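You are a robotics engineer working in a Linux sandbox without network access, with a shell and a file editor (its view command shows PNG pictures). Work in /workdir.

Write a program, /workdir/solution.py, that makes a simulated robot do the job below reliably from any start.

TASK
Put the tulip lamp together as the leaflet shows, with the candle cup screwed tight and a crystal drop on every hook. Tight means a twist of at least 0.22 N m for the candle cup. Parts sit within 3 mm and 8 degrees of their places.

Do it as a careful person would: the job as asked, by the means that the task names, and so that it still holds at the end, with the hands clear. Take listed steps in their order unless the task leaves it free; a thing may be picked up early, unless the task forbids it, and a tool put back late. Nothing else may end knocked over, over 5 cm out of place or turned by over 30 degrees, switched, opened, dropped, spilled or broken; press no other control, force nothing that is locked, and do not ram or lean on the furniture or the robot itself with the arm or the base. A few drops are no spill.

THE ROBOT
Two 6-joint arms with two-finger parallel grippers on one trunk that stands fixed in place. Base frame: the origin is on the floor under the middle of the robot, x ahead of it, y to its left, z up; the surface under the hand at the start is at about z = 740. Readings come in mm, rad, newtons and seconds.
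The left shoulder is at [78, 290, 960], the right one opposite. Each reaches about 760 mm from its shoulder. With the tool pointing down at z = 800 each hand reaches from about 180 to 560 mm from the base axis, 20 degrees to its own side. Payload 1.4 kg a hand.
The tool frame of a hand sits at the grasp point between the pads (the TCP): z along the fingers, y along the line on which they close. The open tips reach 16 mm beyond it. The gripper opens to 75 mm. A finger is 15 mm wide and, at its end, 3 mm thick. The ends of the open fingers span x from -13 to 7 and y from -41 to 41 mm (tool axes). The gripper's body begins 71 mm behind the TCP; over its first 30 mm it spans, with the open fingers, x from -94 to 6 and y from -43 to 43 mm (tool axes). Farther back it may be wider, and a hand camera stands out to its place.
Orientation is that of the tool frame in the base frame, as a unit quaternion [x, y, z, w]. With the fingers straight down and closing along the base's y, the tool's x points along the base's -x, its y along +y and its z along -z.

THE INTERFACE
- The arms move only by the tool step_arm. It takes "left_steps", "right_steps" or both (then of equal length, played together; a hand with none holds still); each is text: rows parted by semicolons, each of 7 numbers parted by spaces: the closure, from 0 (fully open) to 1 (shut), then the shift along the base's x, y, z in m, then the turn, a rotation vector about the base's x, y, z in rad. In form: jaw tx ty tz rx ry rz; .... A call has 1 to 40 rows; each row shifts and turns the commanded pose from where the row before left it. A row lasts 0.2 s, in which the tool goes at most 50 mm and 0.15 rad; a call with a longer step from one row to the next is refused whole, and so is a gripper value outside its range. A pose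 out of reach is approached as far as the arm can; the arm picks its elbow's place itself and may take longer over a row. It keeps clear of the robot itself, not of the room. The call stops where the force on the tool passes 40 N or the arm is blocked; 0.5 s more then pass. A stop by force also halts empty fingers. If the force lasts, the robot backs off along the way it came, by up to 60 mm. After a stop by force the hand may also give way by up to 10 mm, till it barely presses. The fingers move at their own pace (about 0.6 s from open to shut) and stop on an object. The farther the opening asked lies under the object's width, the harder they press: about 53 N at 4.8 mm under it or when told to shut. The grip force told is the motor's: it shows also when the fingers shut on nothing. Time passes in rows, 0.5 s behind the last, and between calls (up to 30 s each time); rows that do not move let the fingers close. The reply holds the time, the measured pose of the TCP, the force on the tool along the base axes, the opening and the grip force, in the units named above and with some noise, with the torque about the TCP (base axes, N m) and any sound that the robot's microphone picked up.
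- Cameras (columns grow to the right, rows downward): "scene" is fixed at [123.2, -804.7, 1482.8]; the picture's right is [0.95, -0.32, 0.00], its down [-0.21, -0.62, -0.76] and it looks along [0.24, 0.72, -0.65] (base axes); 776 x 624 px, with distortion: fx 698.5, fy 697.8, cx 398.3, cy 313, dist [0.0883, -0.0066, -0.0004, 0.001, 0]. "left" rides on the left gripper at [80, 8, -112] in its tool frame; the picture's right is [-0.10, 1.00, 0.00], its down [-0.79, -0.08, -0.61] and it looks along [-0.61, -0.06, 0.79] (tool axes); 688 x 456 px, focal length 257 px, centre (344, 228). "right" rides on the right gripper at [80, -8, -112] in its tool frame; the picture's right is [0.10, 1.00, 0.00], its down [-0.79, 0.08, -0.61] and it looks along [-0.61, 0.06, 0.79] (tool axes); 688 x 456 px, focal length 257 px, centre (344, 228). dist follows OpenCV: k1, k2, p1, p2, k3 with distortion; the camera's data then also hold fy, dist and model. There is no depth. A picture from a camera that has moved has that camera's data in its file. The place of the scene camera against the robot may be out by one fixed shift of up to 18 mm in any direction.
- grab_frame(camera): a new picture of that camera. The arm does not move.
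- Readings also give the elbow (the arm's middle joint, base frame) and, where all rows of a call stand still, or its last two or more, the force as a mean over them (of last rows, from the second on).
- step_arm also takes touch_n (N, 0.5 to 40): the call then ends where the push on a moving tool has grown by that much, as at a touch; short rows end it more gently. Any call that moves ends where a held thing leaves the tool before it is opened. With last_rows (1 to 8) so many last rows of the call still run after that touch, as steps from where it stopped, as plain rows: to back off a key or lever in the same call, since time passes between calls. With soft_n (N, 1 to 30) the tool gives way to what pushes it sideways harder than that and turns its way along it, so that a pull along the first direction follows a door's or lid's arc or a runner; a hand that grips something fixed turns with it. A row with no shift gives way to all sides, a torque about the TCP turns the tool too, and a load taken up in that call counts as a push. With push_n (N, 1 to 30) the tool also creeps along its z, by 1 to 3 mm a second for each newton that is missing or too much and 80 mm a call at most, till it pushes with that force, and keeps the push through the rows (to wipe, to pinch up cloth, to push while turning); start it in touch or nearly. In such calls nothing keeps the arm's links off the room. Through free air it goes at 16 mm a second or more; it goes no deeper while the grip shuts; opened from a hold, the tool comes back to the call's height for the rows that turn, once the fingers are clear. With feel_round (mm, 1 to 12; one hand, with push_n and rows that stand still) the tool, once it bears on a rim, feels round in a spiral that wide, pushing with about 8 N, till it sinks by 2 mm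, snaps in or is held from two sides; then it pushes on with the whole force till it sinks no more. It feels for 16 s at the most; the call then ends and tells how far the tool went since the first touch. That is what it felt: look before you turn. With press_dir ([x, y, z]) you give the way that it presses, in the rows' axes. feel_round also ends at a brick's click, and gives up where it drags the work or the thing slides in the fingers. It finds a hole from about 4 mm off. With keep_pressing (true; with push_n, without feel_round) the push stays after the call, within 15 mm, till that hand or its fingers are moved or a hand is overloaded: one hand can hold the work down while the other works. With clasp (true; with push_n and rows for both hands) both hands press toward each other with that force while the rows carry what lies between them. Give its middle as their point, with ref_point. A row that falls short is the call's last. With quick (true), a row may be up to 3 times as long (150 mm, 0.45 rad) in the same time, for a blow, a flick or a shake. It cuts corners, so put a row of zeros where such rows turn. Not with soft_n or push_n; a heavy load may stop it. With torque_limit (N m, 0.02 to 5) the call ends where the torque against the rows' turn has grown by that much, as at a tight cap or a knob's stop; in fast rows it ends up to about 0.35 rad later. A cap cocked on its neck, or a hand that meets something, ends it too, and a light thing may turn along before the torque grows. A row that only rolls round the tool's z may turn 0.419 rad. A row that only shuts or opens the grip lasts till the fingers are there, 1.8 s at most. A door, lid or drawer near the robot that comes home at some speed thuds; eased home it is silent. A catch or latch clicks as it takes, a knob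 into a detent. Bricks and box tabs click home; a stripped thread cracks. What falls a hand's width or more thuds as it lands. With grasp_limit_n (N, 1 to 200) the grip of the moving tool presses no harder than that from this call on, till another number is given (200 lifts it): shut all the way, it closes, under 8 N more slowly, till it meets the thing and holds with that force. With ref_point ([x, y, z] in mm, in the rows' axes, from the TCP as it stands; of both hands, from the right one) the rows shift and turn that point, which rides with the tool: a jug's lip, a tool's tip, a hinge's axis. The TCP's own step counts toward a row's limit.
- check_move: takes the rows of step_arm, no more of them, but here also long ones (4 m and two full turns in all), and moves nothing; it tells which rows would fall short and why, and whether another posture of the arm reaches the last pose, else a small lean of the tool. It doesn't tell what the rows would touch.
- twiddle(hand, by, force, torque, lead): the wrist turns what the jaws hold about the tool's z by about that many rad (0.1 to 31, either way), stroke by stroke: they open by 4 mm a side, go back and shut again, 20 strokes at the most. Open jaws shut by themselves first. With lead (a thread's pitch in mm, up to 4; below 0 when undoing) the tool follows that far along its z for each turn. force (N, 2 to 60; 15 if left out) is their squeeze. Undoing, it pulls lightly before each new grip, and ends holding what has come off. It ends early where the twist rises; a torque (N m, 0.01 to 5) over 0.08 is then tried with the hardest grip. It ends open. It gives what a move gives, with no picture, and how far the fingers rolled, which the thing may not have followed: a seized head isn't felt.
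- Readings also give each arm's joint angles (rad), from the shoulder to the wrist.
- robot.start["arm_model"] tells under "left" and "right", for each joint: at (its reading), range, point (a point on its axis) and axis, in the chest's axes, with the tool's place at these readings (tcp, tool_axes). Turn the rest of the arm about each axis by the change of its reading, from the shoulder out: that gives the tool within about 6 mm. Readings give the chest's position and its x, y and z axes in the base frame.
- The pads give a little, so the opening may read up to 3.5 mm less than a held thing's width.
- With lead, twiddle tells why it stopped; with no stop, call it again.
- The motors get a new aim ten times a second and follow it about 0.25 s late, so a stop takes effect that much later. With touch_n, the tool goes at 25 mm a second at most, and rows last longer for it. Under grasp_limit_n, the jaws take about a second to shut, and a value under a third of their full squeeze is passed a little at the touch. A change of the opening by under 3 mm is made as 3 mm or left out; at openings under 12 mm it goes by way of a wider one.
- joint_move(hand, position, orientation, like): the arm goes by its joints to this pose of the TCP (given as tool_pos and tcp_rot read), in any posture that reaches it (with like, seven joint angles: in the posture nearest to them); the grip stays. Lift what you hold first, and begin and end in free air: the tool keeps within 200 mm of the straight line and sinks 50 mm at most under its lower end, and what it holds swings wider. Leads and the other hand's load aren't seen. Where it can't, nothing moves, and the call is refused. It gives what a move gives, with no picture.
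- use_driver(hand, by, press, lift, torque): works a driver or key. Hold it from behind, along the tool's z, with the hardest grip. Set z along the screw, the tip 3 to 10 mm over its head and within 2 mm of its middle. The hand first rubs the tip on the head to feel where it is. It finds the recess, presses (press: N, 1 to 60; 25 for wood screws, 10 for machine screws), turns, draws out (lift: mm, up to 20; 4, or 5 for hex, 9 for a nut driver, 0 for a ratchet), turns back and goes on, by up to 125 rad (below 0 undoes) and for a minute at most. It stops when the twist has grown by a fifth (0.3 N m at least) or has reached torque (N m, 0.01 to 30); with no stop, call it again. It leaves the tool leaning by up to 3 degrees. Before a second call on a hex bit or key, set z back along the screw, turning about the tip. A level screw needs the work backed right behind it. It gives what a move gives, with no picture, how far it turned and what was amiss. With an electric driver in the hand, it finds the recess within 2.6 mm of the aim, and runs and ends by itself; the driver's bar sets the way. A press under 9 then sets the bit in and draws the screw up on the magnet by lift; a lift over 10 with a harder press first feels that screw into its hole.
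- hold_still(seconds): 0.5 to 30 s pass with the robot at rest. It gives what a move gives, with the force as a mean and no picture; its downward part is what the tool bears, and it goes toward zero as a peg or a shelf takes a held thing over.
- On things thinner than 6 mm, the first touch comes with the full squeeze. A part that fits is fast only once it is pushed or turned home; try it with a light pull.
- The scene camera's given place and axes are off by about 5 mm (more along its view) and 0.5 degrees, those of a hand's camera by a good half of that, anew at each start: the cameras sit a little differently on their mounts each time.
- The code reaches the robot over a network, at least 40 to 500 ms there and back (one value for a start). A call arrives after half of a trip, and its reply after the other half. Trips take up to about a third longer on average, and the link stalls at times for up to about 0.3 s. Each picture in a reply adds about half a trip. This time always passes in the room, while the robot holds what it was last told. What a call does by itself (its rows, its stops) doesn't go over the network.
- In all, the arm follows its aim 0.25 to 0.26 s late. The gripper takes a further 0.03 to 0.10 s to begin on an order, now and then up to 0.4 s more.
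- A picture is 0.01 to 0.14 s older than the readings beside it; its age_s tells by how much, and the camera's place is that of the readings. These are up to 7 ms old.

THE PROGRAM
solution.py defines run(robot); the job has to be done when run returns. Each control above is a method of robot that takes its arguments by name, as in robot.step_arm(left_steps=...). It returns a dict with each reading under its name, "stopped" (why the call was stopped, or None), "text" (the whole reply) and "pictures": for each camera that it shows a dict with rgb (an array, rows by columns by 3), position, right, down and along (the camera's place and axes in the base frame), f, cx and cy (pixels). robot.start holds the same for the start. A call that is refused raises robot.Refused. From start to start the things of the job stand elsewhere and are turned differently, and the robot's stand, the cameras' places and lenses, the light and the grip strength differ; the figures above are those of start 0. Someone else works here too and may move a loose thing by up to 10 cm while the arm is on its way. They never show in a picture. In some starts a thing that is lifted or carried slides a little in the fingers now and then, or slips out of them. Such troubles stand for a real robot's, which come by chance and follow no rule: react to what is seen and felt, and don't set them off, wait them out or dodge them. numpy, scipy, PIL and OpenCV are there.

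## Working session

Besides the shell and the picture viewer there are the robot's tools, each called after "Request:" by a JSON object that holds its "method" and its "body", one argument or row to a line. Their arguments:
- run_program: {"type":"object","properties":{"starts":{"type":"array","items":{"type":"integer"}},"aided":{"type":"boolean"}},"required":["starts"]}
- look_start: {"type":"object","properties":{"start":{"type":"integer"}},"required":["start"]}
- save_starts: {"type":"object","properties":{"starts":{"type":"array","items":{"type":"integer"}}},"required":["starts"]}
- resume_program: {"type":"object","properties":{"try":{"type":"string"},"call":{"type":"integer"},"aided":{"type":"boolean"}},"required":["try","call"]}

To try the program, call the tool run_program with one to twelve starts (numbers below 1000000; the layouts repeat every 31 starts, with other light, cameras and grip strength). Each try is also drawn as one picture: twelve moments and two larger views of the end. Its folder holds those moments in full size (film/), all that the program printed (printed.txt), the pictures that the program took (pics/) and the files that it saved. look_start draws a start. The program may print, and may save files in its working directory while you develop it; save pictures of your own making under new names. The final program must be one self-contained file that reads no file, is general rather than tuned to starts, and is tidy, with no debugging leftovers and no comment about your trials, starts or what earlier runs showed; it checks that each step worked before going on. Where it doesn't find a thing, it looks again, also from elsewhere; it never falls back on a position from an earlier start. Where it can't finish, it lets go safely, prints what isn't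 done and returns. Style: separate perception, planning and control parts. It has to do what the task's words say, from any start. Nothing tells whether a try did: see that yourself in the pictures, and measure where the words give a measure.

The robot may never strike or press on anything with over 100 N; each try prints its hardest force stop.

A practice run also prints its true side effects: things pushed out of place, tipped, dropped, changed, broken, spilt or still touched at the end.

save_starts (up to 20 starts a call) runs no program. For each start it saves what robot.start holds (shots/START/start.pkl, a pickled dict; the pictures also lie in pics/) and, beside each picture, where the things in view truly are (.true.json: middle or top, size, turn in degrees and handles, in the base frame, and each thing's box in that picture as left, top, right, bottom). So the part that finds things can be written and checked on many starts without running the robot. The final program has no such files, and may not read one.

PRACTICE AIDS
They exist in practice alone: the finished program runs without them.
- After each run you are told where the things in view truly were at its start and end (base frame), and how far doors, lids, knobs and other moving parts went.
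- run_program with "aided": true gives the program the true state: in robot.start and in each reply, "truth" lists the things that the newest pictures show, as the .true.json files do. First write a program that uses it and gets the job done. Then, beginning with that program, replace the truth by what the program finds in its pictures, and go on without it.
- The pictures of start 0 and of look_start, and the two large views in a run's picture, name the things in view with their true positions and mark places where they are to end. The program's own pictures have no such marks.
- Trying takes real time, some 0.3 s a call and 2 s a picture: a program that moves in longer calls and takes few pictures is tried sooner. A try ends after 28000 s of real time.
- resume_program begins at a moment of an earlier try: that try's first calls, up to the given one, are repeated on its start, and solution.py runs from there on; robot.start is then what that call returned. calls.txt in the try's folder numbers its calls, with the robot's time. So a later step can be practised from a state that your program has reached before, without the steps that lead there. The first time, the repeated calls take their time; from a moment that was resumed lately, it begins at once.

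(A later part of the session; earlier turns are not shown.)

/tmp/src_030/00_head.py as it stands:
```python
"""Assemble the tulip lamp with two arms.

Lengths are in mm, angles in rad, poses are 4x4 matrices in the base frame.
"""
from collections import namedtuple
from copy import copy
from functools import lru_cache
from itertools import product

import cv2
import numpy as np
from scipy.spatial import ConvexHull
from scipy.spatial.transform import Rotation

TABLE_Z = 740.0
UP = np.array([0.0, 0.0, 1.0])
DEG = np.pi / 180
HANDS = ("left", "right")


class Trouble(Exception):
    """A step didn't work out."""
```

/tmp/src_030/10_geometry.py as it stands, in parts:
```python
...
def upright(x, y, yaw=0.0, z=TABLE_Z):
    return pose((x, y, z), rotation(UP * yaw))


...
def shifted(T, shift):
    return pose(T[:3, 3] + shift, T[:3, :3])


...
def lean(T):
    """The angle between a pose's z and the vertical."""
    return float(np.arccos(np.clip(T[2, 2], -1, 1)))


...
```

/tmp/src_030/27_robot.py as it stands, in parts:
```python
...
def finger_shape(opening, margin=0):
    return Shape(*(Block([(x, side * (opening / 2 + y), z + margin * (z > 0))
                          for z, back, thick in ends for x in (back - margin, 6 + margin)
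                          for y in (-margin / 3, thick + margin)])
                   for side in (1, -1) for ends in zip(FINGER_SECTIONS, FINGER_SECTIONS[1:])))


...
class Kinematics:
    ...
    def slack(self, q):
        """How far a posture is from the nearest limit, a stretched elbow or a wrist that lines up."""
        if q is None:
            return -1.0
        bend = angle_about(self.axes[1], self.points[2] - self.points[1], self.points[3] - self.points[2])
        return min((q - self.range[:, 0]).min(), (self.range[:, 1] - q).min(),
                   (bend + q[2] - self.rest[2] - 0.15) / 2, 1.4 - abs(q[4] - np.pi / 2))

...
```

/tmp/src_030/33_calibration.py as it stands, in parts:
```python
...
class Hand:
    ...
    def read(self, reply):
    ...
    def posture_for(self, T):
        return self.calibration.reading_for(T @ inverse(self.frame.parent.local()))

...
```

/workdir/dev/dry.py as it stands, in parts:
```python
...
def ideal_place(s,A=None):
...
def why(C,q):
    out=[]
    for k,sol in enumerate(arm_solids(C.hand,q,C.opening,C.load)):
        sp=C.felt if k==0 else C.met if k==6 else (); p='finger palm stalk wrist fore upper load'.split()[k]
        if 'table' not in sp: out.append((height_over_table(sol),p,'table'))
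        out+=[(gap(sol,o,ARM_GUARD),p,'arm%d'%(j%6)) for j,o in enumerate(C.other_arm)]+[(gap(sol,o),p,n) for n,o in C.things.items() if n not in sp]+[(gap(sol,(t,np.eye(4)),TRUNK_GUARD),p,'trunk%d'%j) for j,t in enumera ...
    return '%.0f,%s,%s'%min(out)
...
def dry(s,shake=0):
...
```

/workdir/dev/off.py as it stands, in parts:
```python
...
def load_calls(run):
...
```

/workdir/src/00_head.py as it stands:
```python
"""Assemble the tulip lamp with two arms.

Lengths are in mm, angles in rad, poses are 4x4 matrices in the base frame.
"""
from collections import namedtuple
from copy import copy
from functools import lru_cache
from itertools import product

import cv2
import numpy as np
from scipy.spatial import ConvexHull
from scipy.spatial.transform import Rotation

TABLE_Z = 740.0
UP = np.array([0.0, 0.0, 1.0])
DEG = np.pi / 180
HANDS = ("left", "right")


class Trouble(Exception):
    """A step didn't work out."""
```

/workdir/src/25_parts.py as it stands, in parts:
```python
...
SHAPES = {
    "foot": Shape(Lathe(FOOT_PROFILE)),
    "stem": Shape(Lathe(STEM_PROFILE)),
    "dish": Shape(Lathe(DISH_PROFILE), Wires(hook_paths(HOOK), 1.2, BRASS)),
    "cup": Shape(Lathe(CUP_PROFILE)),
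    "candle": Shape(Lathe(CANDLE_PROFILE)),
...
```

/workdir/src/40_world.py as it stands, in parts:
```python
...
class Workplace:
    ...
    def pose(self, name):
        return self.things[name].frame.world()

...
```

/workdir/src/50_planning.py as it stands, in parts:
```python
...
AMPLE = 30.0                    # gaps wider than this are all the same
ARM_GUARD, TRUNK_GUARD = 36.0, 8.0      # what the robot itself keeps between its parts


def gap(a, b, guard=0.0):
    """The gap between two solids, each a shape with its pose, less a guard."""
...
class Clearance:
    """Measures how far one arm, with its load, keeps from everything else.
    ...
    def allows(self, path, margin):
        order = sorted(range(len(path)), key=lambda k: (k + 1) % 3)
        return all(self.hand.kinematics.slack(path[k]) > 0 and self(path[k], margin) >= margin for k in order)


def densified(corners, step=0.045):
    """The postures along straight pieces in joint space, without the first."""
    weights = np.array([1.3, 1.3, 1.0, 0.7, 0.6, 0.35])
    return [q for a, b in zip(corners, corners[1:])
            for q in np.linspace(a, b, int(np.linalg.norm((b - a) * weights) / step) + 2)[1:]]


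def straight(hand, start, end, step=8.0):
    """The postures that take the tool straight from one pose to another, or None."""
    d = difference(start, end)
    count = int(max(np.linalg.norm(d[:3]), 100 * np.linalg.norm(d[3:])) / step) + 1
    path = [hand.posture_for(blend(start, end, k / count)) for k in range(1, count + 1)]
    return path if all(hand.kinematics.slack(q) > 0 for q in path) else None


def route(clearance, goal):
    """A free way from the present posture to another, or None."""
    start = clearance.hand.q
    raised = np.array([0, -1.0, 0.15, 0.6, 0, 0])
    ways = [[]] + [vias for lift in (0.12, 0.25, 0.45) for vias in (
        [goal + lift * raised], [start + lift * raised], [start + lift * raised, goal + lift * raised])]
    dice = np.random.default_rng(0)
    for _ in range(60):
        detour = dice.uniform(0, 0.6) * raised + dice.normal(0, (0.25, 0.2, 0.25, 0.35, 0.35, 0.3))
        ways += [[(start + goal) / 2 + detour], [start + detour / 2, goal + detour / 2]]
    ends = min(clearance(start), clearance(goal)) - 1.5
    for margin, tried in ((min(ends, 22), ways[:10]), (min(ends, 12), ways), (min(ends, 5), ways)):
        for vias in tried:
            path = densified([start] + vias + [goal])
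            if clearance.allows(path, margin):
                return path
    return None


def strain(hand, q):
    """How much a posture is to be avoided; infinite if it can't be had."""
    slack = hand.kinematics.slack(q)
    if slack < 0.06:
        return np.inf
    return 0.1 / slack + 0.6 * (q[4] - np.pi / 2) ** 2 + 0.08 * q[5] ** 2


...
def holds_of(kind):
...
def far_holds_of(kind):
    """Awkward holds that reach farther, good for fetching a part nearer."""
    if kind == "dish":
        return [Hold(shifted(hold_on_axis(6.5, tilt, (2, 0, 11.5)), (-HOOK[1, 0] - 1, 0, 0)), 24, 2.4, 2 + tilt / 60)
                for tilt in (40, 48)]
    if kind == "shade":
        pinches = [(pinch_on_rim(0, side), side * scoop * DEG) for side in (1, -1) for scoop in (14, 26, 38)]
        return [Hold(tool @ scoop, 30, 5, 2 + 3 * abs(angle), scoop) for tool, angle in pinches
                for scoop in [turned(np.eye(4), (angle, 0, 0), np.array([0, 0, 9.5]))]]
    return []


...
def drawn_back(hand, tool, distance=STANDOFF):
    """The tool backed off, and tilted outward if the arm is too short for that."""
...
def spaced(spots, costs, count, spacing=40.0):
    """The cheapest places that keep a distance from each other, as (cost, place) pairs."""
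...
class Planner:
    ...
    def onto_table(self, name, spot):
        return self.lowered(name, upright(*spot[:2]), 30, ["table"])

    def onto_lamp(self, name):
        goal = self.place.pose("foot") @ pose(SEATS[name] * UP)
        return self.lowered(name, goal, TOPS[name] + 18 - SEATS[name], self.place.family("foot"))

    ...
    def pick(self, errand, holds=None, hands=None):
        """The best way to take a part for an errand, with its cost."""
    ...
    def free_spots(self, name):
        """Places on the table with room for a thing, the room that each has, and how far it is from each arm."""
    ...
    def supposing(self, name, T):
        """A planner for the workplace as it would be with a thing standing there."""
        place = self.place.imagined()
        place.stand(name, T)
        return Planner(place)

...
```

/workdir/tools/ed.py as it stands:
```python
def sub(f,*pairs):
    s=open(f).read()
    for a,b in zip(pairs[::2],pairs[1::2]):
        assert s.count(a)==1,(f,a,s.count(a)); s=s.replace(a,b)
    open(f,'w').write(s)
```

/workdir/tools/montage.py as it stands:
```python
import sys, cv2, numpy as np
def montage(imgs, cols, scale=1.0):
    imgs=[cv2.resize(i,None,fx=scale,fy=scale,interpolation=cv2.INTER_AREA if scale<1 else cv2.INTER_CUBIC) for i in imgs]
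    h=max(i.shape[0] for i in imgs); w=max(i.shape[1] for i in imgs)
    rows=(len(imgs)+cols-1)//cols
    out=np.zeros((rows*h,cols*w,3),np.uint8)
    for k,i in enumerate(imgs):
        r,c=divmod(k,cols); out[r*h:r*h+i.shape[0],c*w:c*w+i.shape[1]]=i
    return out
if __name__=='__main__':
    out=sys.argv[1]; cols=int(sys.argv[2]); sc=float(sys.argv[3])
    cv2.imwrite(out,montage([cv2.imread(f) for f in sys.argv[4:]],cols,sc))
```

```bash
cd /workdir; python3 - <<'E'
import sys; sys.path.insert(0,'tools')
from ed import sub
s=open('src/50_planning.py').read()
a=s.index('def densified('); b=s.index('def straight(')
s=s[:a]+'''def joint_distance(a, b):
    return np.linalg.norm((b - a) * (1.3, 1.3, 1.0, 0.7, 0.6, 0.35))


def densified(corners, step=0.045):
    """The postures along straight pieces in joint space, without the first."""
    return [q for a, b in zip(corners, corners[1:]) for q in np.linspace(a, b, int(joint_distance(a, b) / step) + 2)[1:]]


'''+s[b:]
a=s.index('def route('); b=s.index('def strain(')
s=s[:a]+'''def detour(clearance, start, goal, margin):
    """The corners of a way that is found by growing a random tree from either end, or None."""
    dice, trees = np.random.default_rng(0), [[[start]], [[goal]]]
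    for count in range(70):
        target = (start + dice.uniform() * (goal - start) + dice.uniform(0, 0.6) * RAISING
                  + dice.normal(0, (0.3, 0.25, 0.3, 0.4, 0.4, 0.3)))
        for tree in trees[::1 if count % 2 else -1]:
            branch = min(tree, key=lambda corners: joint_distance(corners[-1], target))
            free = list(takewhile(lambda q: clearance.allows([q], margin), densified([branch[-1], target])))
            tree.append(branch + free[-1:])
            target = tree[-1][-1]
        if joint_distance(trees[0][-1][-1], trees[1][-1][-1]) < 1e-6:
            corners = trees[0][-1] + trees[1][-1][-2::-1]
            for k in range(len(corners) - 2, 0, -1):
                if clearance.allows(densified([corners[k - 1], corners[k + 1]]), margin):
                    del corners[k]
            return corners
    return None


def route(clearance, goal):
    """A free way from the present posture to another, or None."""
    start = clearance.hand.q
    plain = [[]] + [vias for lift in (0.12, 0.25, 0.45) for vias in (
        [goal + lift * RAISING], [start + lift * RAISING], [start + lift * RAISING, goal + lift * RAISING])]
    ends = min(clearance(start), clearance(goal)) - 1.5
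    for margin in sorted({min(ends, each) for each in (22, 12, 5)}, reverse=True):
        for vias in plain:
            path = densified([start] + vias + [goal])
            if clearance.allows(path, margin):
                return path
        corners = margin <= 12 and detour(clearance, start, goal, margin)
        if corners:
            return densified(corners)
    return None


'''+s[b:]
open('src/50_planning.py','w').write(s)
sub('src/50_planning.py','''# what the robot itself keeps between its parts
''','''# what the robot itself keeps between its parts
RAISING = np.array([0, -1.0, 0.15, 0.6, 0, 0])      # a change of posture that lifts the hand
''','side * scoop * DEG) for side','-side * scoop * DEG) for side')
sub('src/00_head.py','import product','import product, takewhile')
E
cat > /tmp/t.py <<'E'
exec(open('/workdir/dev/dry.py').read())
for s,n in ((5,'shade'),(19,'shade'),(30,'shade')):
    A=ideal_place(s); W=A.place; T=W.pose(n)
    for h in far_holds_of(n):
        out=[]
        for hand in W.hands:
            best=(-1,None)
            for turn in range(0,360,10 if n=='shade' else 60):
                tool=T@upright(0,0,turn*DEG,0)@h.tool; sl=hand.kinematics.slack(hand.posture_for(tool))
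                if sl>best[0]: best=(sl,tool)
            if best[1] is not None:
                tool=best[1]; C=Clearance(W,hand,h.opening,felt=[n,'table']); qs=[hand.posture_for(x) for x in (tool,drawn_back(hand,tool,25),drawn_back(hand,tool),shifted(tool,30*UP))]
                out.append((hand.name,np.round([hand.kinematics.slack(q) for q in qs],2),why(C,qs[0]),'%.0f'%gap((finger_shape(30),tool),(SHAPES[n],T))))
        print(s,'tilt %.0f'%(180-lean(h.tool)/DEG),out)
A=dry(13); W=A.place; P=A.planner; holds=holds_of('dish')+far_holds_of('dish')
spots, room, reaches = P.free_spots('dish'); costs = np.abs(reaches.min(0) - 400) / 60 + (np.maximum(130 - room, 0) / 45) ** 2
print(len(spots),W.table.sides)
for c,sp in spaced(spots,costs,8):
    then=P.supposing('dish',upright(*sp[:2])); print(c,sp,P.pick(P.onto_table('dish',sp),holds)[0],then.pick(then.onto_lamp('dish'))[0])
E
python3 /tmp/t.py
```

```text
5 tilt 38 []
5 tilt 50 [('left', array([0.17, 0.27, 0.28, 0.13]), '30,fore,stem', '8')]
5 tilt 62 [('left', array([0.35, 0.44, 0.45, 0.34]), '19,finger,candle', '7')]
5 tilt 38 []
5 tilt 50 [('left', array([0.17, 0.28, 0.33, 0.14]), '31,fore,stem', '9')]
5 tilt 62 [('left', array([0.36, 0.37, 0.36, 0.35]), '31,fore,stem', '7')]
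19 tilt 38 [('left', array([0.1 , 0.19, 0.21, 0.01]), '37,palm,shade', '9')]
19 tilt 50 [('left', array([0.37, 0.41, 0.41, 0.35]), '32,wrist,trunk0', '9')]
19 tilt 62 [('left', array([0.47, 0.54, 0.55, 0.46]), '33,palm,shade', '7')]
19 tilt 38 [('left', array([0.11, 0.2 , 0.26, 0.02]), '38,palm,shade', '7')]
19 tilt 50 [('left', array([0.37, 0.37, 0.36, 0.35]), '36,palm,shade', '8')]
19 tilt 62 [('left', array([0.48, 0.51, 0.51, 0.47]), '30,wrist,trunk0', '7')]
30 tilt 38 [('right', array([0.16, 0.23, 0.24, 0.1 ]), '30,finger,stem', '9')]
30 tilt 50 [('left', array([0.18, 0.29, 0.37, 0.15]), '31,finger,stem', '8'), ('right', array([0.39, 0.44, 0.44, 0.37]), '30,finger,stem', '8')]
30 tilt 62 [('left', array([0.36, 0.43, 0.43, 0.35]), '30,finger,stem', '7'), ('right', array([0.48, 0.55, 0.57, 0.47]), '9,finger,stem', '7')]
30 tilt 38 [('right', array([0.16, 0.24, 0.29, 0.1 ]), '30,finger,stem', '9')]
30 tilt 50 [('left', array([0.19, 0.29, 0.36, 0.15]), '36,palm,shade', '8'), ('right', array([0.38, 0.45, 0.49, 0.36]), '30,finger,stem', '8')]
30 tilt 62 [('left', array([0.36, 0.39, 0.39, 0.36]), '33,palm,shade', '7'), ('right', array([0.49, 0.49, 0.49, 0.49]), '26,palm,foot', '7')]
13 fo:R60 @484,210 24c st:R60 FAIL the dish is out of reach 63s 31c
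33 [[   -1.     0.   400.]
 [    1.     0. -1100.]
 [    0.     1.  -600.]
 [    0.    -1.  -600.]]
1.219889883970295 [485. 420. 740.] inf 1.3494206567670894
2.3308227493752596 [530. 420. 740.] inf 1.4535942458421132
2.7003671636192235 [575. 420. 740.] inf 1.5206345719249534
3.388329213637204 [ 605. -120.  740.] inf 3.8564008940765166
3.7465396848776025 [605. -75. 740.] inf 3.3605945348914315
3.7627277028524846 [605. 390. 740.] inf 1.667681722959483
4.142281091288023 [605. -30. 740.] inf 3.437758463989868
```

```bash
cd /workdir; python3 - <<'E'
exec(open('dev/off.py').read())
C=load_calls('runs/030_start62')
for n,name,a,r in C[-5:]:
    print(n,name,r.get('clock'),r.get('stopped'),r.get('left_opening'),r.get('left_gripper_force'),r.get('left_tool_pos'),len(a.get('left_steps','').split(';')))
print(C[-2][3]['text'][:700])
E
grep -n "slid\|slip" runs/030_start6[2-5]/calls.txt runs/030_start6[2-5]/printed.txt | head
```

```text
27 step_arm 58.6 None 44.7 0.0 [499.3, 39.5, 865.3] 4
28 step_arm 59.8 None 44.7 0.1 [500.8, 37.3, 866.4] 3
29 step_arm 61.2 None 7.3 53.3 [501.0, 37.5, 866.5] 2
30 step_arm 62.9 stopped in row 7 (left hand): the held thing left the tool; the commanded pose is now the measured one 0.0 38.9 [518.8, 27.7, 948.1] 9
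31 joint_move 63.8 None 0.0 38.8 [529.3, 22.1, 964.8] 1
clock: 62.9
left_tool_pos: [518.8, 27.7, 948.1]
left_tcp_rot: [0.229, 0.91, -0.105, 0.329]
left_wrist_force: [-1.4, 0.9, -1.4]
left_moment: [-0.07, -0.03, -0.01]
left_opening: 0.0
left_gripper_force: 38.9
left_joint angles: [0.527, 0.56, 0.0, 1.347, 0.529, 1.552, 0.038]
left_elbow: [198.0, 219.0, 1184.0]
right_tool_pos: [249.7, -399.3, 1001.5]
right_tcp_rot: [-0.085, 0.995, 0.004, 0.042]
right_wrist_force: [-0.5, -0.7, -0.4]
right_moment: [-0.01, 0.0, -0.03]
right_opening: 0.0
right_gripper_force: 40.6
right_joint angles: [-0.407, -0.145, 0.0, 1.862, 1.353, 1.525, -0.576]
right_elbow: [43.1, -292.9, 1220.9]
left joints allow a turn about the tool's z of: [2.094, -1.92]
chest position: [0.0, 
```

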